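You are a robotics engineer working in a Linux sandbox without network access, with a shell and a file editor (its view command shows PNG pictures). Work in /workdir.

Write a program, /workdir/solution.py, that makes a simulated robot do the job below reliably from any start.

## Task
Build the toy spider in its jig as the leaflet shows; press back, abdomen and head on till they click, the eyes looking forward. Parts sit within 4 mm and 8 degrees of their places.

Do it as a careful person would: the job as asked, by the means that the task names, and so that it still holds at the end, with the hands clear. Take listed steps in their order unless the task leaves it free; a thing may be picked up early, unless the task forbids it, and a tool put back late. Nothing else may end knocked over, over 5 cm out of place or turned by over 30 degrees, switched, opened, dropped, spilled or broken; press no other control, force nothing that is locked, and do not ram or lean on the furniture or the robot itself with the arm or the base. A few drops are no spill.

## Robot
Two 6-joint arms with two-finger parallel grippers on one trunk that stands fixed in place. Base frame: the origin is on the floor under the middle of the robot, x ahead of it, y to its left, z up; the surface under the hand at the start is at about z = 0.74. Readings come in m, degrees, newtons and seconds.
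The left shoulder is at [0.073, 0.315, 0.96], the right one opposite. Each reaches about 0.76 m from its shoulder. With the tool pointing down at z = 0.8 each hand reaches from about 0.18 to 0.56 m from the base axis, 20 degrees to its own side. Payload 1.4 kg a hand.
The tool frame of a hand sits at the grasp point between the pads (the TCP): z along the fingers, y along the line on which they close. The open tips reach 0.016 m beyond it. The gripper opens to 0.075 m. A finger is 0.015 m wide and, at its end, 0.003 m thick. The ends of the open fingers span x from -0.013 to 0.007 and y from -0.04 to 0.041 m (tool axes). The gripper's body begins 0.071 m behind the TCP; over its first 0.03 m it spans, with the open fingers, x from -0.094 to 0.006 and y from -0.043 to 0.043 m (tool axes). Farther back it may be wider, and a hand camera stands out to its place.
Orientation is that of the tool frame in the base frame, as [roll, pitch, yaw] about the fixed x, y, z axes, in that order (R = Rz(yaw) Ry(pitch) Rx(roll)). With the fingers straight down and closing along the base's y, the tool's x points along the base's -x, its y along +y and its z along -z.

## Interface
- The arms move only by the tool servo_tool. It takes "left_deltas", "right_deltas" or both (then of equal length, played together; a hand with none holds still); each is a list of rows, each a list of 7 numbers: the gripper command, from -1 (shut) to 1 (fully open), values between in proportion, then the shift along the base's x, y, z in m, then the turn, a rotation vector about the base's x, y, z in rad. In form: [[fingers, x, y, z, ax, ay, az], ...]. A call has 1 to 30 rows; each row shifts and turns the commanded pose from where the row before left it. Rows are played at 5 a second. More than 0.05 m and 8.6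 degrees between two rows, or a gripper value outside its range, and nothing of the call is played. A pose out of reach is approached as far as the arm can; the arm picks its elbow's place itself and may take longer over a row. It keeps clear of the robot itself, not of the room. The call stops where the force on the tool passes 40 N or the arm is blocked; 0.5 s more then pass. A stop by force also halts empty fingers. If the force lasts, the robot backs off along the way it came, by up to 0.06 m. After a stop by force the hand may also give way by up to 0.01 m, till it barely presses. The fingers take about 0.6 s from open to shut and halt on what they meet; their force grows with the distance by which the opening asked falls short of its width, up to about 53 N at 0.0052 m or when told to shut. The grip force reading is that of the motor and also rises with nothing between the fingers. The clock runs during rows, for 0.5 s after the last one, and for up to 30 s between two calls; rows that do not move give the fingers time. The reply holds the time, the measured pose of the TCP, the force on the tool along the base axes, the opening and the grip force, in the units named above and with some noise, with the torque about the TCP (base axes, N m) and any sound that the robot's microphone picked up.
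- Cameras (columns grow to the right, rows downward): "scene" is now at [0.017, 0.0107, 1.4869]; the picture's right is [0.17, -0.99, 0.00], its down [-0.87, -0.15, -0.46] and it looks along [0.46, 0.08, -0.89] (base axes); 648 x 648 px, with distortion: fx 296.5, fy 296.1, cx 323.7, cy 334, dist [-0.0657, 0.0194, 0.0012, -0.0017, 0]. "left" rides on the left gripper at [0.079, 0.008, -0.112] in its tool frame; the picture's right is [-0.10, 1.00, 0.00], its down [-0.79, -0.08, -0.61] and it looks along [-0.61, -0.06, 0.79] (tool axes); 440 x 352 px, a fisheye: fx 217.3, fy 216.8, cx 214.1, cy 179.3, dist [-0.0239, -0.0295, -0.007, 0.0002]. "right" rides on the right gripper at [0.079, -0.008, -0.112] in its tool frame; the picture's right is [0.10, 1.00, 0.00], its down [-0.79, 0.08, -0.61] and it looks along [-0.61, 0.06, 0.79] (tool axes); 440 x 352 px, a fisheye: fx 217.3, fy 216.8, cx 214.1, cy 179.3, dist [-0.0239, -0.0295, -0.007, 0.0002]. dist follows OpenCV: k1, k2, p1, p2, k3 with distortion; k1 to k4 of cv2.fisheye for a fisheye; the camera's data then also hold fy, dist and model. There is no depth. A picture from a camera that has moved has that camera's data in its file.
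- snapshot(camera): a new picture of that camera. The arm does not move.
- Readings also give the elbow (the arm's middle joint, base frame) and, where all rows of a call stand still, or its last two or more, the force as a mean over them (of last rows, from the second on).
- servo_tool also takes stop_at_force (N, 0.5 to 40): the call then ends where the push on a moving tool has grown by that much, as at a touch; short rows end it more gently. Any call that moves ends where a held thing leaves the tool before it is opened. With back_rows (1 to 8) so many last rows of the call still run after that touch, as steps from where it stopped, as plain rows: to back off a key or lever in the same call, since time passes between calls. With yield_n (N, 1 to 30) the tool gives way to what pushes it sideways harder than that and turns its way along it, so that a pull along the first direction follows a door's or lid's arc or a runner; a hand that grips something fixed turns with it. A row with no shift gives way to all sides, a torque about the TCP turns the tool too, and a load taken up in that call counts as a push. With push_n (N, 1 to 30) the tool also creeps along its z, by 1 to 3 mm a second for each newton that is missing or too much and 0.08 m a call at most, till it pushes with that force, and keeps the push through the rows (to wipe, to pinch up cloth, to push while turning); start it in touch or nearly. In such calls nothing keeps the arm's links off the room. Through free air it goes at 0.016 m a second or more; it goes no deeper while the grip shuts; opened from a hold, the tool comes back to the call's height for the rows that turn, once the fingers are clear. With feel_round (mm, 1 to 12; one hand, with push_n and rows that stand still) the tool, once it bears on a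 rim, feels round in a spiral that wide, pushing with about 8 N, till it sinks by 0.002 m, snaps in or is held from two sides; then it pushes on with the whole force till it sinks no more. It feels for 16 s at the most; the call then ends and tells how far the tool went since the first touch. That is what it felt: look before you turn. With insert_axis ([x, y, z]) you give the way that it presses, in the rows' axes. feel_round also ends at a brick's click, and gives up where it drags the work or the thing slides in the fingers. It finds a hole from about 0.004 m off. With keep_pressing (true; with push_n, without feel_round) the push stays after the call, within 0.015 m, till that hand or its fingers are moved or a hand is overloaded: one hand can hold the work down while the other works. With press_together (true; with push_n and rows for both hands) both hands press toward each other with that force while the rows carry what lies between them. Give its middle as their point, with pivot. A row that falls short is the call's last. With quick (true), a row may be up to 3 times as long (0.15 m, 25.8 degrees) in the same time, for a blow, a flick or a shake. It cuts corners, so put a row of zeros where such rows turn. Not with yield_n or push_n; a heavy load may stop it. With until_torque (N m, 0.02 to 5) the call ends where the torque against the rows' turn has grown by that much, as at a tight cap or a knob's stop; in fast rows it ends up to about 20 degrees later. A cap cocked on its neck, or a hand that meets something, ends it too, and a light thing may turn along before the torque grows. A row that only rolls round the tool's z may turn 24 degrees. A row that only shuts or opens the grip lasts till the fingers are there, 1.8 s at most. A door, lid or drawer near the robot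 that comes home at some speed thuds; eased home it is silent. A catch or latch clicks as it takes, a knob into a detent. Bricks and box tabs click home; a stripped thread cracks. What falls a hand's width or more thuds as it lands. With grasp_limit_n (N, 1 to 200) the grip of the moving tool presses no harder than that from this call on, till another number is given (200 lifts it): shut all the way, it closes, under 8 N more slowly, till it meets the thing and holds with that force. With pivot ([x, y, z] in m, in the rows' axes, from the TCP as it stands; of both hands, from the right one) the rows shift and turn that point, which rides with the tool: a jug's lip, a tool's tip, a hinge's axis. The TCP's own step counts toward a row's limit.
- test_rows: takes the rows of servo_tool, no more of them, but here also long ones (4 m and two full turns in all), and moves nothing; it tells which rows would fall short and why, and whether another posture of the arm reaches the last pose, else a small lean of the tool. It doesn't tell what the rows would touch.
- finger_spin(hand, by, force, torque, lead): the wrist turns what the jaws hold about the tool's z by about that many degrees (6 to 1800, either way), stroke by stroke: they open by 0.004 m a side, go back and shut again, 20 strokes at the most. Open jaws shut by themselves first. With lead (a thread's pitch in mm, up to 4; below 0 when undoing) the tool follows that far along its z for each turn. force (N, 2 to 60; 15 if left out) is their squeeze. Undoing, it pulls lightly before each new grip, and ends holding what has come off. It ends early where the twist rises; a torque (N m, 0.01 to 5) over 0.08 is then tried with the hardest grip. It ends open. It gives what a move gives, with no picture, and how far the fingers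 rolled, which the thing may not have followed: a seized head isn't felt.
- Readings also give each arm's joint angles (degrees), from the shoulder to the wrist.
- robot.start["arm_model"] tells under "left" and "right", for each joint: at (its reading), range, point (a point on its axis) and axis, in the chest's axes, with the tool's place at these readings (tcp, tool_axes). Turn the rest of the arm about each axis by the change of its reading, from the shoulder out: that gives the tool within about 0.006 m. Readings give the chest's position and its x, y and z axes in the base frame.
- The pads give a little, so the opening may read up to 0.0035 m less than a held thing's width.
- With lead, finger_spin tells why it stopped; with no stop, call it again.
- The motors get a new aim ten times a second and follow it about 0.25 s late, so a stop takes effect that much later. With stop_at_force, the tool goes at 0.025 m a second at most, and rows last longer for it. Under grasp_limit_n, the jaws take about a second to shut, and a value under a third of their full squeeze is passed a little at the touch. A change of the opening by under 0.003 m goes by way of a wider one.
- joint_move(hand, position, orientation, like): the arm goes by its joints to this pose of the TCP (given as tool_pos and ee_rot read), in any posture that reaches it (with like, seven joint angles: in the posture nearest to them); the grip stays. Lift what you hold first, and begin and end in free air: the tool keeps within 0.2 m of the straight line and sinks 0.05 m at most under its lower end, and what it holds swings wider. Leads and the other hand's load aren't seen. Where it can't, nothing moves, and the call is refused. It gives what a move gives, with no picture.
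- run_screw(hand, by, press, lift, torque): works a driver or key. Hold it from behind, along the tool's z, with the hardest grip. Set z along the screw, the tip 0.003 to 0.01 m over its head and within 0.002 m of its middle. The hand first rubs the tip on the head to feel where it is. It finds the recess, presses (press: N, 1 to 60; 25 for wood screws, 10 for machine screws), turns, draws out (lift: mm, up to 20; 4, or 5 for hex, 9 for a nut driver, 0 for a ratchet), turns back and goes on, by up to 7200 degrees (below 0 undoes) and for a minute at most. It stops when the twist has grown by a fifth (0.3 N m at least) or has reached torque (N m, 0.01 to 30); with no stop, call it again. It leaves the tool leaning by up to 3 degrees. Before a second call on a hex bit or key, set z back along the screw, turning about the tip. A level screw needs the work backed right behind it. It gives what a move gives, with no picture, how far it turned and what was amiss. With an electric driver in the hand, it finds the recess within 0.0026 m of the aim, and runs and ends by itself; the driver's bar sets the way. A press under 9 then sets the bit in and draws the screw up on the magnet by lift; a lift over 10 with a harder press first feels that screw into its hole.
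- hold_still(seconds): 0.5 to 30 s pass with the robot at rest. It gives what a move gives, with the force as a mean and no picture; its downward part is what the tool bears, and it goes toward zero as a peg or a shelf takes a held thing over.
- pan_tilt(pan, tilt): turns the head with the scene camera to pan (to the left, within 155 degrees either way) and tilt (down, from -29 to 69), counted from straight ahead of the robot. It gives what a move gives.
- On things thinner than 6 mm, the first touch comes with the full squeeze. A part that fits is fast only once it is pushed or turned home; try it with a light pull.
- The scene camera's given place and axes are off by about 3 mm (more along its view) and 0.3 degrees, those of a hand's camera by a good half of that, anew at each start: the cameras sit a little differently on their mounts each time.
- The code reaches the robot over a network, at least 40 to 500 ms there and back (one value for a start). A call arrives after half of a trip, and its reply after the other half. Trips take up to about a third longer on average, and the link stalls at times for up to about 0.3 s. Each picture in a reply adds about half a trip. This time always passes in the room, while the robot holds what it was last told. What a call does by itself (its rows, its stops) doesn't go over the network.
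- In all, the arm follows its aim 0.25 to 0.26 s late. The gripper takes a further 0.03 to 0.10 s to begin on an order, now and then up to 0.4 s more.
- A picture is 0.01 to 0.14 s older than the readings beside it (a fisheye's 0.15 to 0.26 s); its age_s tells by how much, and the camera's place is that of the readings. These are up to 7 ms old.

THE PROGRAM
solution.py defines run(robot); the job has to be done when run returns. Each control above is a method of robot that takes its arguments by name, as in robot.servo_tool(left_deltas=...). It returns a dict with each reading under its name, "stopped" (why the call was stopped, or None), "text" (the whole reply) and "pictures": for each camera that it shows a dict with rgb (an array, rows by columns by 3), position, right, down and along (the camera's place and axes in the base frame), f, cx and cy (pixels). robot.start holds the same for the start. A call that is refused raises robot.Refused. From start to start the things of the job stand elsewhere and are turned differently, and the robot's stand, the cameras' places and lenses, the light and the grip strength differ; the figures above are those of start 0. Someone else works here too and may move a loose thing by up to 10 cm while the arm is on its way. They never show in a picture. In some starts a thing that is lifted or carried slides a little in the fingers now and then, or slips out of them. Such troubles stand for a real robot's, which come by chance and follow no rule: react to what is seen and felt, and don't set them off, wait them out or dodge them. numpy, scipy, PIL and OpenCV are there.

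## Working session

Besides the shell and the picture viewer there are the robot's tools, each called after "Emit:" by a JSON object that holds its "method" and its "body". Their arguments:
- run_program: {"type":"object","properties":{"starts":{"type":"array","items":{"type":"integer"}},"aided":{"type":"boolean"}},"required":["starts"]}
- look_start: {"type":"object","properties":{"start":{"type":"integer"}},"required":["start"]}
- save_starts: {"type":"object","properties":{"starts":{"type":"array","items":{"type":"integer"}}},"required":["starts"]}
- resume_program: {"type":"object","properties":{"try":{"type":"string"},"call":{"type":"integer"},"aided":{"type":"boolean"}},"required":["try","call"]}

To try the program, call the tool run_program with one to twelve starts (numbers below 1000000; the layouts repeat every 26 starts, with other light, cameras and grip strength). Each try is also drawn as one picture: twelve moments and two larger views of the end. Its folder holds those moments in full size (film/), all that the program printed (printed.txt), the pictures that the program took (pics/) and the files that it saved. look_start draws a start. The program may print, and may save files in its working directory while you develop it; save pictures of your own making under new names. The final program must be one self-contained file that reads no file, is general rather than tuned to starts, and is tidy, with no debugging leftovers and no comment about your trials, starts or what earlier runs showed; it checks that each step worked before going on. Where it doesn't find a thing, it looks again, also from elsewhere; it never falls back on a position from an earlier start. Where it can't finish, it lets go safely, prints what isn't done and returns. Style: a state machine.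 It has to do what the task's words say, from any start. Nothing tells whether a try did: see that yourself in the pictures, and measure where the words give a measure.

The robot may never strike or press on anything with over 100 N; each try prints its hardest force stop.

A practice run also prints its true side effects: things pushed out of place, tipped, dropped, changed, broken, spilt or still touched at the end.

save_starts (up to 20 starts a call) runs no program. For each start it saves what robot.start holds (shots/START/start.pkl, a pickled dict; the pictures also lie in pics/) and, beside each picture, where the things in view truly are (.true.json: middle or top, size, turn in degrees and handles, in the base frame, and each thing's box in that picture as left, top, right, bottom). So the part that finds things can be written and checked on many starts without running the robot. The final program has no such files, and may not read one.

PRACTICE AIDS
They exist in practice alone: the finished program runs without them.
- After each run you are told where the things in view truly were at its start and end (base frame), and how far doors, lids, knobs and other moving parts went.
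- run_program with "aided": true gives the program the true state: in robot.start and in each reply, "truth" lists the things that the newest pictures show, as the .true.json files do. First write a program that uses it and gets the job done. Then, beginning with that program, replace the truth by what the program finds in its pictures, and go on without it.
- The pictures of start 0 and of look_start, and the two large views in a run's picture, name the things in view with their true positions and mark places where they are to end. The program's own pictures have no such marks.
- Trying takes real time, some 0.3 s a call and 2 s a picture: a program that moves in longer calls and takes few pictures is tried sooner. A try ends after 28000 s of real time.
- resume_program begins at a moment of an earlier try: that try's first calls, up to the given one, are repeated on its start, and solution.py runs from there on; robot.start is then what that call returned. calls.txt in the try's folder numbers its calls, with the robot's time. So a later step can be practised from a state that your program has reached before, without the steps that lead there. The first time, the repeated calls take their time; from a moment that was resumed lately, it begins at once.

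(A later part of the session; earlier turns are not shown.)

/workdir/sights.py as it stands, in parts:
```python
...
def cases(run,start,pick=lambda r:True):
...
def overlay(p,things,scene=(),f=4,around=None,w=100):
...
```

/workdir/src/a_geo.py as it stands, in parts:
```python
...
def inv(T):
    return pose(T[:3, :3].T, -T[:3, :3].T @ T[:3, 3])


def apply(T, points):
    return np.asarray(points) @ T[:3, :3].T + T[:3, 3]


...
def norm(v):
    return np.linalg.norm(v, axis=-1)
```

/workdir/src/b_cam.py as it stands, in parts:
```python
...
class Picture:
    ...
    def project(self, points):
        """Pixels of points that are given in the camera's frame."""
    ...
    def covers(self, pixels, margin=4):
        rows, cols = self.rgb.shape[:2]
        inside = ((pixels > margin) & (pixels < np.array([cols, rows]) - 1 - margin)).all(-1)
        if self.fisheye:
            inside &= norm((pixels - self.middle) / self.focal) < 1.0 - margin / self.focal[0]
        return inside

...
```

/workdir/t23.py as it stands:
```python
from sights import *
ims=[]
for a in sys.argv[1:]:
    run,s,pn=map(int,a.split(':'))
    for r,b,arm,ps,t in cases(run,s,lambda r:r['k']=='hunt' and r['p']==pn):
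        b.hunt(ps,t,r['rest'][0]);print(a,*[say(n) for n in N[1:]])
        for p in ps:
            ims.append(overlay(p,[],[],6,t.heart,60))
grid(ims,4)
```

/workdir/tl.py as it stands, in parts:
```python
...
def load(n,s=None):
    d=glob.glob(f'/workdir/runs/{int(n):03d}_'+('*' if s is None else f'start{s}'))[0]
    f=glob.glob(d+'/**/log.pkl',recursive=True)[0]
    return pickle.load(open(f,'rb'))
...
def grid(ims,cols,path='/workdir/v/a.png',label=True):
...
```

Emit:
{"method": "run_program", "body": {"starts": [166,167,168,169,170,171,172,173,174,175,176,177]}}

```text
start 166: the program ran to its end; ended at 701 s after 349 calls; force stops 0; side effects: none; picture: runs/027_start166/film.png
truly, at the start (base frame, m): short leg middle [0.425, 0.307, 0.775], turned 86.0 degrees; short leg middle [0.471, 0.304, 0.775], turned 86.0 degrees; long leg middle [0.518, 0.309, 0.777], turned 86.0 degrees; long leg middle [0.564, 0.306, 0.777], turned 86.0 degrees; short leg middle [0.544, -0.29, 0.775], turned -68.0 degrees; short leg middle [0.586, -0.273, 0.775], turned -68.0 degrees; long leg middle [0.632, -0.263, 0.777], turned -68.0 degrees; long leg middle [0.674, -0.245, 0.777], turned -68.0 degrees; spider back middle [0.414, -0.008, 0.752], turned 85.0 degrees; spider abdomen middle [0.622, -0.128, 0.764], turned -71.0 degrees; spider head middle [0.445, -0.19, 0.756], turned 113.0 degrees; treat insert middle [0.595, -0.49, 0.764], turned -80.0 degrees; leg block middle [0.494, 0.307, 0.751], turned -94.0 degrees; spider belly middle [0.609, 0.055, 0.762], turned -90.0 degrees
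truly, at the end (base frame, m): short leg middle [0.621, 0.112, 0.775], turned 74.0 degrees; short leg middle [0.59, 0.112, 0.775], turned 105.0 degrees; long leg middle [0.654, 0.102, 0.777], turned 44.0 degrees; long leg middle [0.559, 0.103, 0.777], turned 134.0 degrees; short leg middle [0.59, -0.002, 0.775], turned -105.0 degrees; short leg middle [0.621, -0.002, 0.775], turned -75.0 degrees; long leg middle [0.558, 0.007, 0.777], turned -134.0 degrees; long leg middle [0.653, 0.008, 0.777], turned -45.0 degrees; spider back middle [0.605, 0.055, 0.781], turned 100.0 degrees; spider abdomen middle [0.665, 0.055, 0.782], turned 4.0 degrees; spider head middle [0.552, 0.055, 0.774], turned -92.0 degrees; house side middle [0.36, 0.67, 0.779], turned -90.0 degrees; ball of twine middle [0.53, 0.459, 0.776], turned -84.0 degrees; slotted block middle [0.435, 0.67, 0.748], turned -90.0 degrees; leg block middle [0.497, 0.308, 0.751], turned -94.0 degrees; window gable middle [0.51, 0.67, 0.811], turned -90.0 degrees
The spider is built.

start 167: the program ran to its end; ended at 652 s after 292 calls; force stops 0; side effects: none; picture: runs/027_start167/film.png
truly, at the start (base frame, m): short leg middle [0.421, 0.246, 0.775], turned 100.0 degrees; short leg middle [0.466, 0.254, 0.775], turned 100.0 degrees; long leg middle [0.51, 0.27, 0.777], turned 100.0 degrees; long leg middle [0.555, 0.278, 0.777], turned 100.0 degrees; short leg middle [0.462, -0.269, 0.775], turned -105.0 degrees; short leg middle [0.507, -0.281, 0.775], turned -105.0 degrees; long leg middle [0.549, -0.301, 0.777], turned -105.0 degrees; long leg middle [0.593, -0.313, 0.777], turned -105.0 degrees; spider back middle [0.343, -0.021, 0.752], turned 77.0 degrees; spider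 abdomen middle [0.501, -0.148, 0.764], turned 39.0 degrees; spider head middle [0.413, 0.051, 0.756], turned -92.0 degrees; house side middle [0.31, 0.62, 0.779], turned -90.0 degrees; bare tree middle [0.385, 0.62, 0.796], turned -90.0 degrees; slotted block middle [0.385, 0.62, 0.748], turned -90.0 degrees; window gable middle [0.46, 0.62, 0.811], turned -90.0 degrees; spider belly middle [0.559, 0.005, 0.762], turned -90.0 degrees
truly, at the end (base frame, m): short leg middle [0.571, 0.062, 0.775], turned 75.0 degrees; short leg middle [0.54, 0.062, 0.775], turned 105.0 degrees; long leg middle [0.509, 0.054, 0.777], turned 135.0 degrees; long leg middle [0.604, 0.052, 0.777], turned 44.0 degrees; short leg middle [0.571, -0.052, 0.775], turned -75.0 degrees; short leg middle [0.54, -0.052, 0.775], turned -105.0 degrees; long leg middle [0.508, -0.042, 0.777], turned -135.0 degrees; long leg middle [0.603, -0.042, 0.777], turned -45.0 degrees; spider back middle [0.555, 0.005, 0.781], turned 92.0 degrees; spider abdomen middle [0.615, 0.005, 0.782], turned 64.0 degrees; spider head middle [0.502, 0.005, 0.774], turned -92.0 degrees; house side middle [0.31, 0.62, 0.779], turned -90.0 degrees; slotted block middle [0.385, 0.62, 0.748], turned -90.0 degrees; window gable middle [0.46, 0.62, 0.811], turned -90.0 degrees; treat insert middle [0.545, -0.54, 0.764], turned -80.0 degrees; ball of twine middle [0.581, 0.408, 0.776], turned -100.0 degrees
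The spider is built.

start 168: the program ran to its end; ended at 616 s after 335 calls; force stops 0; side effects: none; picture: runs/027_start168/film.png
truly, at the start (base frame, m): short leg middle [0.386, 0.381, 0.775], turned 85.0 degrees; short leg middle [0.432, 0.377, 0.775], turned 85.0 degrees; long leg middle [0.479, 0.381, 0.777], turned 85.0 degrees; long leg middle [0.524, 0.377, 0.777], turned 85.0 degrees; short leg middle [0.493, -0.209, 0.775], turned -71.0 degrees; short leg middle [0.537, -0.194, 0.775], turned -71.0 degrees; long leg middle [0.583, -0.187, 0.777], turned -71.0 degrees; long leg middle [0.626, -0.172, 0.777], turned -71.0 degrees; spider back middle [0.609, 0.279, 0.752], turned 108.0 degrees; spider abdomen middle [0.307, -0.094, 0.764], turned 58.0 degrees; spider head middle [0.355, 0.078, 0.756], turned 90.0 degrees; house side middle [0.26, 0.72, 0.779], turned -90.0 degrees; treat insert middle [0.495, -0.44, 0.764], turned -80.0 degrees; bare tree middle [0.335, 0.72, 0.796], turned -90.0 degrees; ball of twine middle [0.474, 0.529, 0.776], turned -72.0 degrees; slotted block middle [0.335, 0.72, 0.748], turned -90.0 degrees
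truly, at the end (base frame, m): short leg middle [0.49, 0.162, 0.775], turned 105.0 degrees; short leg middle [0.52, 0.162, 0.775], turned 76.0 degrees; long leg middle [0.458, 0.153, 0.777], turned 135.0 degrees; long leg middle [0.553, 0.153, 0.777], turned 46.0 degrees; short leg middle [0.52, 0.048, 0.775], turned -75.0 degrees; short leg middle [0.489, 0.048, 0.775], turned -106.0 degrees; long leg middle [0.459, 0.056, 0.777], turned -133.0 degrees; long leg middle [0.553, 0.058, 0.777], turned -44.0 degrees; spider back middle [0.505, 0.105, 0.781], turned 43.0 degrees; spider abdomen middle [0.565, 0.105, 0.782], turned 70.0 degrees; spider head middle [0.452, 0.105, 0.774], turned -88.0 degrees; ball of twine middle [0.474, 0.529, 0.776], turned -72.0 degrees; leg block middle [0.456, 0.378, 0.751], turned -95.0 degrees; treat insert middle [0.495, -0.44, 0.764], turned -80.0 degrees; bare tree middle [0.335, 0.72, 0.796], turned -90.0 degrees; window gable middle [0.41, 0.72, 0.811], turned -90.0 degrees
In state PICK: the head is not seen where it was.
The spider is built.

start 169: the program ran to its end; ended at 674 s after 308 calls; force stops 0; side effects: none; picture: runs/027_start169/film.png
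truly, at the start (base frame, m): short leg middle [0.511, 0.381, 0.775], turned 97.0 degrees; short leg middle [0.556, 0.387, 0.775], turned 97.0 degrees; long leg middle [0.601, 0.401, 0.777], turned 97.0 degrees; long leg middle [0.646, 0.407, 0.777], turned 97.0 degrees; short leg middle [0.321, -0.129, 0.775], turned -119.0 degrees; short leg middle [0.361, -0.151, 0.775], turned -119.0 degrees; long leg middle [0.398, -0.18, 0.777], turned -119.0 degrees; long leg middle [0.438, -0.202, 0.777], turned -119.0 degrees; spider back middle [0.348, 0.258, 0.752], turned 148.0 degrees; spider abdomen middle [0.374, 0.001, 0.764], turned 39.0 degrees; spider head middle [0.296, 0.087, 0.756], turned 144.0 degrees; leg block middle [0.379, -0.166, 0.751], turned -119.0 degrees; house side middle [0.26, 0.77, 0.779], turned -90.0 degrees; bare tree middle [0.335, 0.77, 0.796], turned -90.0 degrees; slotted block middle [0.335, 0.77, 0.748], turned -90.0 degrees; ball of twine middle [0.504, 0.581, 0.776], turned -76.0 degrees
truly, at the end (base frame, m): short leg middle [0.52, 0.212, 0.775], turned 76.0 degrees; short leg middle [0.49, 0.212, 0.775], turned 106.0 degrees; long leg middle [0.458, 0.203, 0.777], turned 134.0 degrees; long leg middle [0.553, 0.202, 0.777], turned 44.0 degrees; short leg middle [0.52, 0.098, 0.775], turned -77.0 degrees; short leg middle [0.49, 0.098, 0.775], turned -105.0 degrees; long leg middle [0.458, 0.108, 0.777], turned -135.0 degrees; long leg middle [0.553, 0.108, 0.777], turned -44.0 degrees; spider back middle [0.505, 0.155, 0.781], turned 86.0 degrees; spider abdomen middle [0.565, 0.155, 0.782], turned 34.0 degrees; spider head middle [0.452, 0.155, 0.774], turned -91.0 degrees; treat insert middle [0.495, -0.39, 0.764],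 turned -80.0 degrees; ball of twine middle [0.504, 0.581, 0.776], turned -76.0 degrees; party bucket middle [0.495, -0.625, 0.812], turned 180.0 degrees; window gable middle [0.41, 0.77, 0.811], turned -90.0 degrees; slotted block middle [0.335, 0.77, 0.748], turned -90.0 degrees
The spider is built.

start 170: the program ran to its end; ended at 570 s after 305 calls; force stops 0; side effects: none; picture: runs/027_start170/film.png
truly, at the start (base frame, m): short leg middle [0.366, 0.395, 0.775], turned 88.0 degrees; short leg middle [0.412, 0.394, 0.775], turned 88.0 degrees; long leg middle [0.458, 0.401, 0.777], turned 88.0 degrees; long leg middle [0.504, 0.4, 0.777], turned 88.0 degrees; short leg middle [0.466, -0.185, 0.775], turned -111.0 degrees; short leg middle [0.509, -0.201, 0.775], turned -111.0 degrees; long leg middle [0.549, -0.226, 0.777], turned -111.0 degrees; long leg middle [0.592, -0.242, 0.777], turned -111.0 degrees; spider back middle [0.583, 0.355, 0.752], turned 19.0 degrees; spider abdomen middle [0.243, 0.02, 0.764], turned -8.0 degrees; spider head middle [0.358, -0.017, 0.756], turned -51.0 degrees; house side middle [0.26, 0.72, 0.779], turned -90.0 degrees; ball of twine middle [0.457, 0.524, 0.776], turned -106.0 degrees; bare tree middle [0.335, 0.72, 0.796], turned -90.0 degrees; treat insert middle [0.495, -0.44, 0.764], turned -80.0 degrees; leg block middle [0.435, 0.398, 0.751], turned -92.0 degrees
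truly, at the end (base frame, m): short leg middle [0.489, 0.162, 0.775], turned 105.0 degrees; short leg middle [0.52, 0.162, 0.775], turned 75.0 degrees; long leg middle [0.457, 0.153, 0.777], turned 135.0 degrees; long leg middle [0.552, 0.153, 0.777], turned 45.0 degrees; short leg middle [0.489, 0.048, 0.775], turned -105.0 degrees; short leg middle [0.52, 0.048, 0.775], turned -75.0 degrees; long leg middle [0.458, 0.057, 0.777], turned -133.0 degrees; long leg middle [0.553, 0.058, 0.777], turned -44.0 degrees; spider back middle [0.505, 0.105, 0.781], turned -56.0 degrees; spider abdomen middle [0.565, 0.105, 0.782], turned 99.0 degrees; spider head middle [0.452, 0.105, 0.774], turned -90.0 degrees; ball of twine middle [0.457, 0.524, 0.776], turned -106.0 degrees; leg block middle [0.434, 0.398, 0.751], turned -92.0 degrees; treat insert middle [0.495, -0.44, 0.764], turned -80.0 degrees; bare tree middle [0.335, 0.72, 0.796], turned -90.0 degrees; window gable middle [0.41, 0.72, 0.811], turned -90.0 degrees
The spider is built.

start 171: the program ran to its end; ended at 716 s after 323 calls; force stops 0; side effects: none; picture: runs/027_start171/film.png
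truly, at the start (base frame, m): short leg middle [0.381, 0.192, 0.775], turned 103.0 degrees; short leg middle [0.426, 0.202, 0.775], turned 103.0 degrees; long leg middle [0.469, 0.221, 0.777], turned 103.0 degrees; long leg middle [0.514, 0.231, 0.777], turned 103.0 degrees; short leg middle [0.431, -0.285, 0.775], turned -91.0 degrees; short leg middle [0.477, -0.286, 0.775], turned -91.0 degrees; long leg middle [0.523, -0.295, 0.777], turned -91.0 degrees; long leg middle [0.569, -0.296, 0.777], turned -91.0 degrees; spider back middle [0.648, 0.074, 0.752], turned -164.0 degrees; spider abdomen middle [0.717, -0.302, 0.764], turned -122.0 degrees; spider head middle [0.308, -0.242, 0.756], turned -6.0 degrees; leg block middle [0.448, 0.211, 0.751], turned -77.0 degrees; spider belly middle [0.508, 0.005, 0.762], turned -90.0 degrees; treat insert middle [0.495, -0.54, 0.764], turned -80.0 degrees; leg block middle [0.5, -0.29, 0.751], turned -91.0 degrees; ball of twine middle [0.493, 0.415, 0.776], turned -102.0 degrees
truly, at the end (base frame, m): short leg middle [0.49, 0.062, 0.775], turned 105.0 degrees; short leg middle [0.52, 0.062, 0.775], turned 75.0 degrees; long leg middle [0.458, 0.053, 0.777], turned 134.0 degrees; long leg middle [0.553, 0.052, 0.777], turned 44.0 degrees; short leg middle [0.49, -0.052, 0.775], turned -105.0 degrees; short leg middle [0.52, -0.052, 0.775], turned -75.0 degrees; long leg middle [0.458, -0.043, 0.777], turned -134.0 degrees; long leg middle [0.553, -0.042, 0.777], turned -45.0 degrees; spider back middle [0.505, 0.005, 0.781], turned 150.0 degrees; spider abdomen middle [0.565, 0.005, 0.782], turned -76.0 degrees; spider head middle [0.452, 0.005, 0.774], turned -91.0 degrees; house side middle [0.26, 0.62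, 0.779], turned -90.0 degrees; bare tree middle [0.335, 0.62, 0.796], turned -90.0 degrees; window gable middle [0.41, 0.62, 0.811], turned -90.0 degrees; slotted block middle [0.335, 0.62, 0.748], turned -90.0 degrees; ball of twine middle [0.493, 0.415, 0.776], turned -102.0 degrees
In state APPROACH: the rack is not seen where it was.
The spider is built.

start 172: the program ran to its end; ended at 938 s after 441 calls; force stops 0; side effects: none; picture: runs/027_start172/film.png
truly, at the start (base frame, m): short leg middle [0.32, 0.351, 0.775], turned 56.0 degrees; short leg middle [0.358, 0.325, 0.775], turned 56.0 degrees; long leg middle [0.401, 0.306, 0.777], turned 56.0 degrees; long leg middle [0.439, 0.281, 0.777], turned 56.0 degrees; short leg middle [0.302, -0.152, 0.775], turned -105.0 degrees; short leg middle [0.347, -0.163, 0.775], turned -105.0 degrees; long leg middle [0.389, -0.183, 0.777], turned -105.0 degrees; long leg middle [0.434, -0.194, 0.777], turned -105.0 degrees; spider back middle [0.36, 0.153, 0.752], turned 151.0 degrees; spider abdomen middle [0.575, -0.113, 0.764], turned 128.0 degrees; spider head middle [0.534, 0.223, 0.756], turned 59.0 degrees; leg block middle [0.379, 0.316, 0.751], turned -124.0 degrees; leg block middle [0.368, -0.173, 0.751], turned -105.0 degrees; ball of twine middle [0.44, 0.474, 0.776], turned -90.0 degrees; spider belly middle [0.509, 0.055, 0.762], turned -90.0 degrees
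truly, at the end (base frame, m): short leg middle [0.521, 0.112, 0.775], turned 75.0 degrees; short leg middle [0.49, 0.112, 0.775], turned 106.0 degrees; long leg middle [0.553, 0.103, 0.777], turned 45.0 degrees; long leg middle [0.458, 0.103, 0.777], turned 135.0 degrees; short leg middle [0.49, -0.002, 0.775], turned -105.0 degrees; short leg middle [0.521, -0.002, 0.775], turned -76.0 degrees; long leg middle [0.458, 0.007, 0.777], turned -134.0 degrees; long leg middle [0.553, 0.008, 0.777], turned -45.0 degrees; spider back middle [0.505, 0.055, 0.781], turned 122.0 degrees; spider abdomen middle [0.565, 0.055, 0.782], turned 162.0 degrees; spider head middle [0.452, 0.055, 0.774], turned -90.0 degrees; ball of twine middle [0.44, 0.474, 0.776], turned -90.0 degrees; house side middle [0.26, 0.67, 0.779], turned -90.0 degrees; bare tree middle [0.335, 0.67, 0.796], turned -90.0 degrees; leg block middle [0.385, 0.318, 0.751], turned -124.0 degrees; slotted block middle [0.335, 0.67, 0.748], turned -90.0 degrees
In state APPROACH: the head is not seen where it was.
In state CARRY: the head has slid too far in the fingers.
In state CARRY: the head has slid too far in the fingers.
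In state CARRY: the head has slid too far in the fingers.
In state CARRY: the head has slid too far in the fingers.
The spider is built.

start 173: the program ran to its end; ended at 579 s after 333 calls; force stops 0; side effects: none; picture: runs/027_start173/film.png
truly, at the start (base frame, m): short leg middle [0.387, 0.355, 0.775], turned 91.0 degrees; short leg middle [0.433, 0.355, 0.775], turned 91.0 degrees; long leg middle [0.479, 0.364, 0.777], turned 91.0 degrees; long leg middle [0.525, 0.365, 0.777], turned 91.0 degrees; short leg middle [0.434, -0.215, 0.775], turned -89.0 degrees; short leg middle [0.479, -0.214, 0.775], turned -89.0 degrees; long leg middle [0.526, -0.222, 0.777], turned -89.0 degrees; long leg middle [0.572, -0.221, 0.777], turned -89.0 degrees; spider back middle [0.619, 0.229, 0.752], turned 85.0 degrees; spider abdomen middle [0.518, -0.11, 0.764], turned -7.0 degrees; spider head middle [0.711, -0.217, 0.756], turned 88.0 degrees; leg block middle [0.456, 0.36, 0.751], turned -89.0 degrees; spider belly middle [0.558, 0.055, 0.762], turned -90.0 degrees; treat insert middle [0.545, -0.49, 0.764], turned -80.0 degrees; leg block middle [0.503, -0.218, 0.751], turned -89.0 degrees; party bucket middle [0.545, -0.725, 0.812], turned -180.0 degrees
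truly, at the end (base frame, m): short leg middle [0.57, 0.113, 0.775], turned 75.0 degrees; short leg middle [0.54, 0.113, 0.775], turned 105.0 degrees; long leg middle [0.603, 0.102, 0.777], turned 44.0 degrees; long leg middle [0.508, 0.104, 0.777], turned 133.0 degrees; short leg middle [0.539, -0.002, 0.775], turned -105.0 degrees; short leg middle [0.57, -0.001, 0.775], turned -75.0 degrees; long leg middle [0.508, 0.008, 0.777], turned -134.0 degrees; long leg middle [0.603, 0.009, 0.777], turned -44.0 degrees; spider back middle [0.555, 0.056, 0.781], turned 22.0 degrees; spider abdomen middle [0.615, 0.056, 0.782], turned -11.0 degrees; spider head middle [0.502, 0.055, 0.774], turned -91.0 degrees; house side middle [0.31, 0.67, 0.779], turned -90.0 degrees; leg block middle [0.459, 0.361, 0.751], turned -89.0 degrees; slotted block middle [0.385, 0.67, 0.748], turned -90.0 degrees; window gable middle [0.46, 0.67, 0.811], turned -90.0 degrees; ball of twine middle [0.546, 0.496, 0.776], turned -95.0 degrees
The spider is built.

start 174: the program ran to its end; ended at 715 s after 345 calls; force stops 0; side effects: none; picture: runs/027_start174/film.png
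truly, at the start (base frame, m): short leg middle [0.465, 0.312, 0.775], turned 82.0 degrees; short leg middle [0.51, 0.305, 0.775], turned 82.0 degrees; long leg middle [0.557, 0.307, 0.777], turned 82.0 degrees; long leg middle [0.603, 0.3, 0.777], turned 82.0 degrees; short leg middle [0.499, -0.259, 0.775], turned -93.0 degrees; short leg middle [0.545, -0.261, 0.775], turned -93.0 degrees; long leg middle [0.59, -0.272, 0.777], turned -93.0 degrees; long leg middle [0.636, -0.275, 0.777], turned -93.0 degrees; spider back middle [0.494, 0.183, 0.752], turned -165.0 degrees; spider abdomen middle [0.747, -0.162, 0.764], turned 89.0 degrees; spider head middle [0.291, -0.203, 0.756], turned 155.0 degrees; house side middle [0.31, 0.62, 0.779], turned -90.0 degrees; bare tree middle [0.385, 0.62, 0.796], turned -90.0 degrees; slotted block middle [0.385, 0.62, 0.748], turned -90.0 degrees; window gable middle [0.46, 0.62, 0.811], turned -90.0 degrees; ball of twine middle [0.506, 0.441, 0.776], turned -91.0 degrees
truly, at the end (base frame, m): short leg middle [0.571, 0.062, 0.775], turned 75.0 degrees; short leg middle [0.54, 0.062, 0.775], turned 105.0 degrees; long leg middle [0.509, 0.053, 0.777], turned 134.0 degrees; long leg middle [0.604, 0.052, 0.777], turned 44.0 degrees; short leg middle [0.571, -0.052, 0.775], turned -75.0 degrees; short leg middle [0.54, -0.052, 0.775], turned -105.0 degrees; long leg middle [0.509, -0.043, 0.777], turned -134.0 degrees; long leg middle [0.603, -0.042, 0.777], turned -45.0 degrees; spider back middle [0.555, 0.005, 0.781], turned 141.0 degrees; spider abdomen middle [0.615, 0.005, 0.782], turned -176.0 degrees; spider head middle [0.502, 0.005, 0.774], turned -91.0 degrees; house side middle [0.31, 0.62, 0.779],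 turned -90.0 degrees; slotted block middle [0.385, 0.62, 0.748], turned -90.0 degrees; window gable middle [0.46, 0.62, 0.811], turned -90.0 degrees; ball of twine middle [0.506, 0.441, 0.776], turned -91.0 degrees; treat insert middle [0.545, -0.54, 0.764], turned -80.0 degrees
The spider is built.

start 175: the program ran to its end; ended at 629 s after 321 calls; force stops 0; side effects: none; picture: runs/027_start175/film.png
truly, at the start (base frame, m): short leg middle [0.437, 0.298, 0.775], turned 93.0 degrees; short leg middle [0.483, 0.301, 0.775], turned 93.0 degrees; long leg middle [0.528, 0.311, 0.777], turned 93.0 degrees; long leg middle [0.574, 0.314, 0.777], turned 93.0 degrees; short leg middle [0.492, -0.299, 0.775], turned -109.0 degrees; short leg middle [0.536, -0.314, 0.775], turned -109.0 degrees; long leg middle [0.576, -0.337, 0.777], turned -109.0 degrees; long leg middle [0.62, -0.352, 0.777], turned -109.0 degrees; spider back middle [0.573, 0.171, 0.752], turned 83.0 degrees; spider abdomen middle [0.335, -0.04, 0.764], turned -143.0 degrees; spider head middle [0.229, -0.143, 0.756], turned -14.0 degrees; spider belly middle [0.509, 0.005, 0.762], turned -90.0 degrees; leg block middle [0.505, 0.306, 0.751], turned -87.0 degrees; leg block middle [0.556, -0.326, 0.751], turned -109.0 degrees; ball of twine middle [0.513, 0.444, 0.776], turned -82.0 degrees
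truly, at the end (base frame, m): short leg middle [0.52, 0.063, 0.775], turned 76.0 degrees; short leg middle [0.49, 0.062, 0.775], turned 106.0 degrees; long leg middle [0.553, 0.052, 0.777], turned 45.0 degrees; long leg middle [0.458, 0.053, 0.777], turned 134.0 degrees; short leg middle [0.52, -0.052, 0.775], turned -76.0 degrees; short leg middle [0.49, -0.052, 0.775], turned -106.0 degrees; long leg middle [0.553, -0.043, 0.777], turned -46.0 degrees; long leg middle [0.459, -0.043, 0.777], turned -135.0 degrees; spider back middle [0.505, 0.005, 0.781], turned 109.0 degrees; spider abdomen middle [0.565, 0.005, 0.782], turned -143.0 degrees; spider head middle [0.452, 0.005, 0.774], turned -89.0 degrees; house side middle [0.26, 0.62, 0.779], turned -90.0 degrees; bare tree middle [0.335, 0.62, 0.796], turned -90.0 degrees; window gable middle [0.41, 0.62, 0.811], turned -90.0 degrees; slotted block middle [0.335, 0.62, 0.748], turned -90.0 degrees; treat insert middle [0.495, -0.54, 0.764], turned -80.0 degrees
In state PICK: the back is not seen where it was.
In state CARRY: the belly is not seen in its jig.
The spider is built.

start 176: the program ran to its end; ended at 546 s after 317 calls; force stops 0; side effects: none; picture: runs/027_start176/film.png
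truly, at the start (base frame, m): short leg middle [0.379, 0.4, 0.775], turned 93.0 degrees; short leg middle [0.425, 0.403, 0.775], turned 93.0 degrees; long leg middle [0.471, 0.413, 0.777], turned 93.0 degrees; long leg middle [0.517, 0.415, 0.777], turned 93.0 degrees; short leg middle [0.477, -0.174, 0.775], turned -77.0 degrees; short leg middle [0.522, -0.164, 0.775], turned -77.0 degrees; long leg middle [0.569, -0.161, 0.777], turned -77.0 degrees; long leg middle [0.613, -0.151, 0.777], turned -77.0 degrees; spider back middle [0.537, 0.286, 0.752], turned -22.0 degrees; spider abdomen middle [0.325, -0.062, 0.764], turned -104.0 degrees; spider head middle [0.652, 0.034, 0.756], turned -84.0 degrees; treat insert middle [0.495, -0.44, 0.764], turned -80.0 degrees; spider belly middle [0.508, 0.105, 0.762], turned -90.0 degrees; leg block middle [0.448, 0.408, 0.751], turned -87.0 degrees; party bucket middle [0.495, -0.675, 0.812], turned -180.0 degrees; ball of twine middle [0.492, 0.547, 0.776], turned -93.0 degrees
truly, at the end (base frame, m): short leg middle [0.49, 0.163, 0.775], turned 106.0 degrees; short leg middle [0.521, 0.163, 0.775], turned 75.0 degrees; long leg middle [0.458, 0.153, 0.777], turned 135.0 degrees; long leg middle [0.553, 0.153, 0.777], turned 45.0 degrees; short leg middle [0.521, 0.048, 0.775], turned -76.0 degrees; short leg middle [0.489, 0.049, 0.775], turned -107.0 degrees; long leg middle [0.459, 0.058, 0.777], turned -134.0 degrees; long leg middle [0.553, 0.059, 0.777], turned -45.0 degrees; spider back middle [0.505, 0.106, 0.781], turned -75.0 degrees; spider abdomen middle [0.565, 0.106, 0.782], turned -98.0 degrees; spider head middle [0.452, 0.106, 0.774], turned -88.0 degrees; leg block middle [0.448, 0.409,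 0.751], turned -87.0 degrees; ball of twine middle [0.492, 0.547, 0.776], turned -93.0 degrees; house side middle [0.26, 0.72, 0.779], turned -90.0 degrees; bare tree middle [0.335, 0.72, 0.796], turned -90.0 degrees; treat insert middle [0.495, -0.44, 0.764], turned -80.0 degrees
The spider is built.

start 177: the program ran to its end; ended at 668 s after 355 calls; force stops 0; side effects: none; picture: runs/027_start177/film.png
truly, at the start (base frame, m): short leg middle [0.477, 0.206, 0.775], turned 66.0 degrees; short leg middle [0.519, 0.188, 0.775], turned 66.0 degrees; long leg middle [0.565, 0.177, 0.777], turned 66.0 degrees; long leg middle [0.607, 0.158, 0.777], turned 66.0 degrees; short leg middle [0.361, -0.373, 0.775], turned -54.0 degrees; short leg middle [0.398, -0.345, 0.775], turned -54.0 degrees; long leg middle [0.44, -0.325, 0.777], turned -54.0 degrees; long leg middle [0.477, -0.298, 0.777], turned -54.0 degrees; spider back middle [0.389, -0.155, 0.752], turned -49.0 degrees; spider abdomen middle [0.676, -0.214, 0.764], turned -132.0 degrees; spider head middle [0.696, -0.028, 0.756], turned 165.0 degrees; house side middle [0.31, 0.57, 0.779], turned -90.0 degrees; bare tree middle [0.385, 0.57, 0.796], turned -90.0 degrees; leg block middle [0.419, -0.335, 0.751], turned -54.0 degrees; window gable middle [0.46, 0.57, 0.811], turned -90.0 degrees; slotted block middle [0.385, 0.57, 0.748], turned -90.0 degrees
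truly, at the end (base frame, m): short leg middle [0.571, 0.012, 0.775], turned 75.0 degrees; short leg middle [0.54, 0.012, 0.775], turned 106.0 degrees; long leg middle [0.509, 0.004, 0.777], turned 135.0 degrees; long leg middle [0.604, 0.002, 0.777], turned 44.0 degrees; short leg middle [0.57, -0.102, 0.775], turned -76.0 degrees; short leg middle [0.54, -0.102, 0.775], turned -106.0 degrees; long leg middle [0.603, -0.092, 0.777], turned -45.0 degrees; long leg middle [0.508, -0.093, 0.777], turned -135.0 degrees; spider back middle [0.555, -0.045, 0.781], turned -3.0 degrees; spider abdomen middle [0.615, -0.045, 0.782], turned -95.0 degrees; spider head middle [0.502, -0.045, 0.774], turned -92.0 degrees; house side middle [0.31, 0.57, 0.779], turned -90.0 degrees; bare tree middle [0.385, 0.57, 0.796], turned -90.0 degrees; slotted block middle [0.385, 0.57, 0.748], turned -90.0 degrees; window gable middle [0.46, 0.57, 0.811], turned -90.0 degrees; leg block middle [0.423, -0.336, 0.751], turned -54.0 degrees
In state PICK: the head does not lie as was thought.
In state PICK: the back is not seen where it was.
The spider is built.
```

```bash
cd /workdir && cp -r src old/src_ctx9b; n=$(grep -n TROUBLE runs/027_start172/notes.txt | head -1 | cut -d: -f1); sed -n "$((n-4)),\$p" runs/027_start172/notes.txt | grep "=====\|TROUBLE\|held\|FOUND\|hunt\|SLID\|eyes" | cut -c1-150 | head -48; echo; grep -B4 -A1 "TROUBLE" runs/027_start175/notes.txt | grep -v STATE | cut -c1-150; echo; grep -B5 "TROUBLE" runs/027_start177/notes.txt runs/027_start168/notes.txt runs/026_start155/notes.txt -h | grep -v "STATE\|settle" | cut -c1-150
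```

```text
c267 p75 ===== head left True 22 34.00 10.00
c270 p76 eyes 100.00 -0.04
c270 p76 TROUBLE the head is not seen where it was
c282 p79 hunt [(1.87, 0.95, 79, 4), (1.84, 0.95, 80, 4), (1.8, 0.97, 70, 3), (1.78, 0.92, 19, 5), (1.78, 0.94, 18, 4)]
c282 p79 FOUND 79.03 4.02 
c282 p79 ===== head left False 11 34.00 39.10
c294 p83 held 0.59 [ 1.5 -0.3 -2.2  0.3 -5.2 -1.5] 32.60
c297 p84 held 0.74 [ 2.6 -0.1 -3.4  0.8 -8.3 -2.9] 32.60
c297 p84 TROUBLE the head has slid too far in the fingers
c301 p85 held 0.76 [ 3.  -0.1 -3.5  1.4 -9.2 -4.3] 32.60
c301 p85 TROUBLE the head has slid too far in the fingers
c305 p86 held 0.78 [ 3.1 -0.1 -3.6  2.1 -9.9 -5.6] 32.60
c305 p86 TROUBLE the head has slid too far in the fingers
c309 p87 held 0.79 [  3.   -0.1  -3.4   2.9 -10.   -6.7] 32.60
c309 p87 TROUBLE the head has slid too far in the fingers
c348 p90 hunt [(1.71, 0.95, 40, 3), (1.69, 0.94, 39, 3), (1.68, 0.93, 59, 1), (1.68, 0.9, 19, 2), (1.68, 0.92, 45, 2)]
c348 p90 FOUND 40.45 2.48 
c348 p90 ===== head left False 4 34.00 26.84
c358 p93 held 0.49 [ 1.3 -0.2 -2.6 -0.7 -6.4 -0.5] 34.20
c361 p94 held 0.53 [  2.3  -0.1  -2.6  -1.1 -10.9  -0.6] 34.10
c378 p97 hunt [(1.85, 0.93, 89, 5), (1.84, 0.93, 89, 5), (1.81, 0.96, 88, 3), (1.65, 0.92, 24, 1), (1.64, 0.91, 27, 2)]
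c378 p97 FOUND 88.58 5.28 
c378 p97 ===== head left False 92 34.00 53.93
c387 p100 held 0.80 [-0.2 -0.5 -1.5  0.2  2.8 -0.5] 33.20
c390 p101 held 0.78 [ 0.2 -0.6 -1.7  0.4  2.6 -1.1] 33.20
c409 p104 hunt [(1.87, 0.91, 8, 4), (1.87, 0.91, 8, 4), (1.85, 0.91, 8, 4), (1.85, 0.91, 8, 4), (1.75, 0.87, 54, 6)]
c409 p104 FOUND 0.00 3.02 
c411 p104 ===== head right True 4 34.00 20.00
c415 p105 eyes 0.00 0.66
c417 p106 eyes 0.00 0.33
c422 p107 held 0.93 [-0.1  0.1 -1.3 -0.5 -0.5  0.4] 32.80
c425 p108 held 0.93 [ 0.5  0.2 -1.7 -0.5  1.1  0.3] 32.80
c427 p109 held 0.87 [ 1.4 -0.1 -3.2 -0.1  0.6  0.5] 32.80

c222 p64 loose 0.97 back [ 0.   0.   1.1  0.  -0.1  0. ] part [-4.4  2.   0.   0.   0.  -0. ] 
c223 p64 settle [ 0.6 -0.1 -0.4 -0.3  0.1 -0.1] 1.90
c224 p65 loose 0.16 back [ 0.  0. -0.  0. -0.  0.] part [23.  14.2  0.   0.   0.  -0. ] 
c224 p65 TROUBLE the back is not seen where it was
--
c296 p84 lifted 
c299 p85 held 0.91 [-1.4  0.5  0.7  1.1  0.5 -3.5] 32.00
c299 p85 jig 0.56 0.25 [ -1.1  -3.3 -14.1   0.5   3.5   2.8] belly [0.1 0.3 0.2]
c299 p85 TROUBLE the belly is not seen in its jig

c31 p8 loose 0.76 head [-0.   0.   0.3  0.   0.   0. ] part [ 0.3 -0.7  0.   0.   0.   5. ] 
c33 p9 eyes 10.00 0.06
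c33 p9 loose 0.76 head [ 0.1  0.1 -0.1  0.1 -0.  -0. ] part [-0.7  0.7  0.   0.   0.  10. ] 
c33 p9 TROUBLE the head does not lie as was thought
--
c256 p72 loose 0.97 back [-0.  -0.   1.7  0.  -0.  -0. ] part [-0.2 -0.7  0.   0.   0.   0. ] 
c258 p73 loose 0.25 back [ 0.2  0.1  0.9  0.  -0.1 -0. ] part [17.3 32.7  0.   0.   0.   0. ] 
c258 p73 TROUBLE the back is not seen where it was
--
c284 p80 loose 0.97 head [ 0.   0.   1.7  0.  -0.1  0. ] part [-1.6 -4.7  0.   0.   0.   0.4] 
c286 p81 eyes -165.00 -0.04
c286 p81 loose 0.00 head [ 0.  0.  0.  0. -0.  0.] part [   4.  -30.    0.   -0.   -0. -165.] 
c286 p81 TROUBLE the head is not seen where it was
--
c277 p77 loose 0.91 head [-0.1  0.1  2.8  0.1  0.1  0.1] part [-3.  -0.8  0.   0.   0.  -8.4] 
c279 p78 eyes 5.00 0.54
c279 p78 loose 0.96 head [ 0.1 -0.  -0.5  0.1  0.1  0. ] part [ 1.2  1.1  0.   0.   0.  -1.1] 
c279 p78 TROUBLE the head does not lie as was thought
```

```bash
cd /workdir && sed -n '/^class Planner/,$p' src/h_plan.py
```

```text
class Planner:
    """Finds the arm and the grasp that take one part somewhere."""

    def __init__(self, arms, bench, part, to_come=()):
        self.arms, self.bench, self.part, self.cloud, self.known = arms, bench, part, bench.cloud(part, to_come), {}

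    def room(self, T, opening):
        """How much more room the hand has at a pose than it needs."""
        points, spare = apply(inv(T), self.cloud[norm(self.cloud - T[:3, 3]) < 0.2]), ROOMY
        spare -= intrusion(self.bench.leaflet, apply(T, HAND_CORNERS), 8 * MM + ROOMY)
        for (shape, P), need in zip(hand_parts(opening), (0.5 * MM, 0.5 * MM, 4.5 * MM, 3 * MM)):
            corners = apply(P, shape.solid.corners)
            over_table = apply(T, corners)[:, 2].min() - TABLE_Z - need
            spare = min(spare, over_table if over_table < 0 else spare)
            if spare < -ROOMY:
                break
            near = points[(np.maximum(corners.min(0) - points, points - corners.max(0)) < need + spare).all(1)]
            spare = min(spare, shape.solid.distance(apply(inv(P), near)).min(initial=1) - need)
        return spare

    def cramp(self, T, opening):
        """What it costs that the hand has little room at a pose or on its way out of it."""
        key = (*T[:3].round(3).flat, opening)
            out, spare = way_out(T) * 0.012, ROOMY
            least = -2 * MM * (self.part.shape.is_leg and not self.part.base)       # the tips may brush what it lies on
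            for shift in (0 * UP, out, 2 * out, 2 * out + 0.025 * UP):
                if spare >= least:
                    spare = min(spare, self.room(shifted(T, shift), opening))
            self.known[key] = 50 * (1 - spare / ROOMY) ** 2 if spare >= least else np.inf

    def effort(self, arm, poses):
        """What it costs an arm to work at some tool poses; much more where one like it has failed before."""
        poses = poses.reshape(-1, 4, 4)
        failures = [(norm((poses - T)[:, :3, 3]) < 0.025) & ((poses * T)[:, :3, :3].sum((1, 2)) > 2.85)
                    for T in self.bench.awkward]
        return arm.strain(poses) + 60 * sum(failures)

    def move(self, start, goals, grasps=None, most=np.inf):
        """The cheapest move of the part from one pose to any of some others, or None."""
        grasps, goals = grasps or grasps_for(self.part.shape, start), np.reshape(goals, (-1, 4, 4))
        poses, options = np.array([grasp.pose for grasp in grasps]), []
        for arm in self.arms:
            first = self.effort(arm, start @ poses) + [grasp.cost for grasp in grasps]
            usable = np.flatnonzero(first < most)
            costs = first[usable] + self.effort(arm, goals[:, None] @ poses[usable]).reshape(len(goals), len(usable))
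            options += [Move(costs[i, j], arm, self.part, grasps[usable[j]], goals[i])
                        for i, j in np.argwhere(costs < most)]
        best = None
        for move in sorted(options, key=lambda option: option.cost):
            cost, grasp = move.cost, move.grasp
            for T, opening in ((start, grasp.opening_before), (move.goal, grasp.opening_after)):
                if cost < most:
                    cost += self.cramp(T @ grasp.pose, opening)
            if cost < most:
                best, most = move._replace(cost=cost), cost
        return best

    def fitting(self, start, goals, most=np.inf):
        """The cheapest move on to the belly, or None. A round part must stand upright, and the head face the camera."""
        shape = self.part.shape
        grasps = [g for g in GRASPS[shape] if shape is not HEAD or abs(heading(g.pose[:, 0])) < 85 * DEG]
        return self.move(start, goals, grasps, most) if shape.is_leg or tilt(start) < DEG else None

    def free_spots(self):
        """A few places with room round them on the table before the jig, the handiest first."""
        x, y, _ = self.bench.belly.heart
        spots = box(np.arange(0.3, x, 0.02), y + steps(0.24, 0.02), (TABLE_Z,))
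        room = cKDTree(self.cloud[:, :2]).query(spots[:, :2])[0] - 0.02 * self.part.shape.is_leg
        stretch = np.min([np.abs(norm((spots - arm.kin.base)[:, :2]) - 0.37) for arm in self.arms], 0)
        chosen = []
        for i in np.argsort(stretch + 0.2 * np.abs(spots[:, 1]) - 2 * np.minimum(room, 0.09)):
            if room[i] > 0.05 and all(norm(spots[i] - other) > 0.07 for other in chosen):
                chosen.append(spots[i])
        return chosen[:4]

    def detour(self, goals, most=np.inf):
        """The first move of a way to the goals that leads over the table, or None.

        A part that can't be laid right side up at once is tipped as far that way as the hand can.
        """
        shape, now = self.part.shape, self.part.pose
        ways = []
        for spot, up in itertools.product(self.free_spots(), shape.rests):
            stops = [T for T in laid(shape, up, spot) if self.fitting(T, goals, most)]
            move = self.move(now, stops)
            if move:
                return move
            ways += [(spot, up)] * bool(stops)
        for short, (spot, up) in itertools.product(np.array([20, 50, 70, 80]) * DEG, ways):
            if up @ now[2, :3] < np.cos(short + 20 * DEG):
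                tipped = laid(shape, rot(shape.tipping_axis(up, now[2, :3]) * short) @ up, spot)
                stops = (T for T in laid(shape, now[2, :3], spot) if self.move(T, tipped))
                move = self.move(now, tipped) or self.move(now, list(stops))
                if move:
                    return move
        return None

    def first_move(self, goals):
        """The best first move toward the goals, or None."""
        for most in (np.inf,) if self.part.shape.is_leg else (HANDY, np.inf):
            move = self.fitting(self.part.pose, goals, most) or self.detour(goals, most - 8)
            if move:
                return move
        return None

    def aside(self, grasp):
        """A pose on the table in which the part, held by this grasp, can be laid down, or None."""
        shape = self.part.shape
        for up, spot in itertools.product((*shape.rests, self.part.pose[2, :3]), self.free_spots()):
            moves = list(filter(None, (self.move(T, T, [grasp]) for T in laid(shape, up, spot))))
            if moves:
                return min(moves, key=lambda move: move.cost).goal
        return None
```

```bash
cd /workdir && cat > t27.py <<'E'
from sights import *
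run,s,name=int(sys.argv[1]),int(sys.argv[2]),sys.argv[3];lo,hi=int(sys.argv[4]),int(sys.argv[5])
ims=[];lab=[];seen=set()
for r,b,arm,ps,t in cases(run,s,lambda r:lo<=r['p']<=hi):
    h=[x for x in b.things if x.shape.name==name][0];p=ps[-1]
    uv=p.project(apply(inv(p.pose),h.heart))
    if r['p'] in seen or not p.covers(uv[None],32)[0]: continue
    seen.add(r['p']);im=overlay(p,[],[],2,h.heart,60)
    if im.shape[:2]==(120,120): cv2.circle(im,(60,60),2,(255,0,255),-1);ims.append(im);lab.append(r['p'])
print(lab,h.heart*1000)
grid(ims[-20:],10,label=lab[-20:])
E
python3 t27.py 27 172 head 0 79; python3 - <<'E'
import pickle,numpy as np
for s,n in ((172,'head'),(175,'back'),(177,'back'),(168,'head')):
    last=None
    for r in pickle.load(open(f'/workdir/runs/027_start{s}/sights.pkl','rb')):
        p=[t[1][:3,3] for t in r['things'] if t[0]==n][0]
        if (last is None or np.linalg.norm(p-last)>.02) and p[2]<.765: print(s,n,r['pics'][-1][0],p.round(3));last=p
E
```

```text
[3, 7, 8, 9, 10, 11, 12, 13, 14, 15, 16, 17, 18, 19, 20, 24, 25, 26, 27, 28, 29, 30, 31, 32, 33, 34, 38, 39, 40, 41, 49, 50, 51, 56, 57, 58, 59, 60, 61, 62, 64, 65, 66, 73, 74, 75, 76, 79] [539.  223.  757.5]
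172 head 3 [0.539 0.223 0.74 ]
172 head 80 [0.631 0.248 0.755]
172 head 91 [0.318 0.019 0.746]
172 head 105 [0.299 0.029 0.74 ]
172 head 110 [0.455 0.055 0.758]
175 back 3 [0.581 0.171 0.74 ]
175 back 69 [0.521 0.207 0.74 ]
177 back 3 [ 0.385 -0.156  0.74 ]
177 back 77 [ 0.399 -0.088  0.74 ]
177 back 79 [ 0.4   -0.088  0.76 ]
168 head 3 [0.359 0.078 0.74 ]
168 head 85 [ 0.375 -0.01   0.74 ]
168 head 90 [0.457 0.105 0.758]
```

View /workdir/v/a.png

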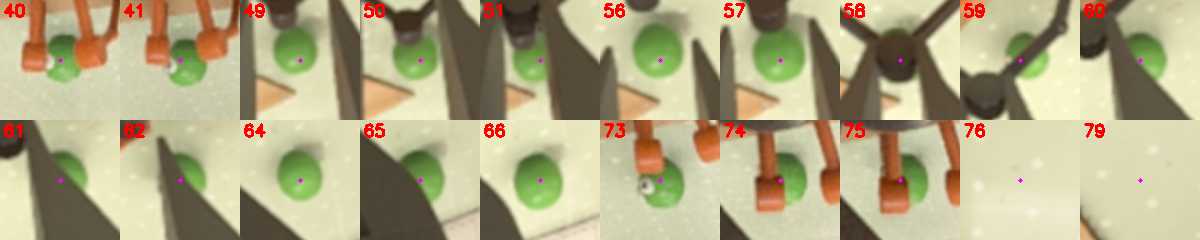

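```bash
cd /workdir && python3 t23.py 27:172:79 27:172:90 27:172:97 27:168:84 && python3 - <<'E'
import cv2
im=cv2.imread('/workdir/v/a.png');cv2.imwrite('/workdir/v/a.png',cv2.resize(im,None,fx=.75,fy=.75,interpolation=cv2.INTER_AREA))
E
```

```text
27:172:79 hunt [(1.87, 0.95, 79, 4), (1.84, 0.95, 80, 4), (1.8, 0.97, 70, 3), (1.78, 0.92, 19, 5), (1.78, 0.94, 18, 4)] FOUND 79.03 4.02 
27:172:90 hunt [(1.71, 0.95, 40, 3), (1.69, 0.94, 39, 3), (1.68, 0.93, 59, 1), (1.68, 0.9, 19, 2), (1.68, 0.92, 45, 2)] FOUND 40.45 2.48 
27:172:97 hunt [(1.85, 0.93, 89, 5), (1.84, 0.93, 89, 5), (1.81, 0.96, 88, 3), (1.65, 0.92, 24, 1), (1.64, 0.91, 27, 2)] FOUND 88.58 5.28 
27:168:84 hunt [(1.88, 0.98, 6, 3), (1.88, 0.98, 6, 3), (1.88, 0.98, 8, 3), (1.87, 0.97, 8, 2), (1.77, 0.93, 38, 4)] FOUND 0.00 1.71 
```

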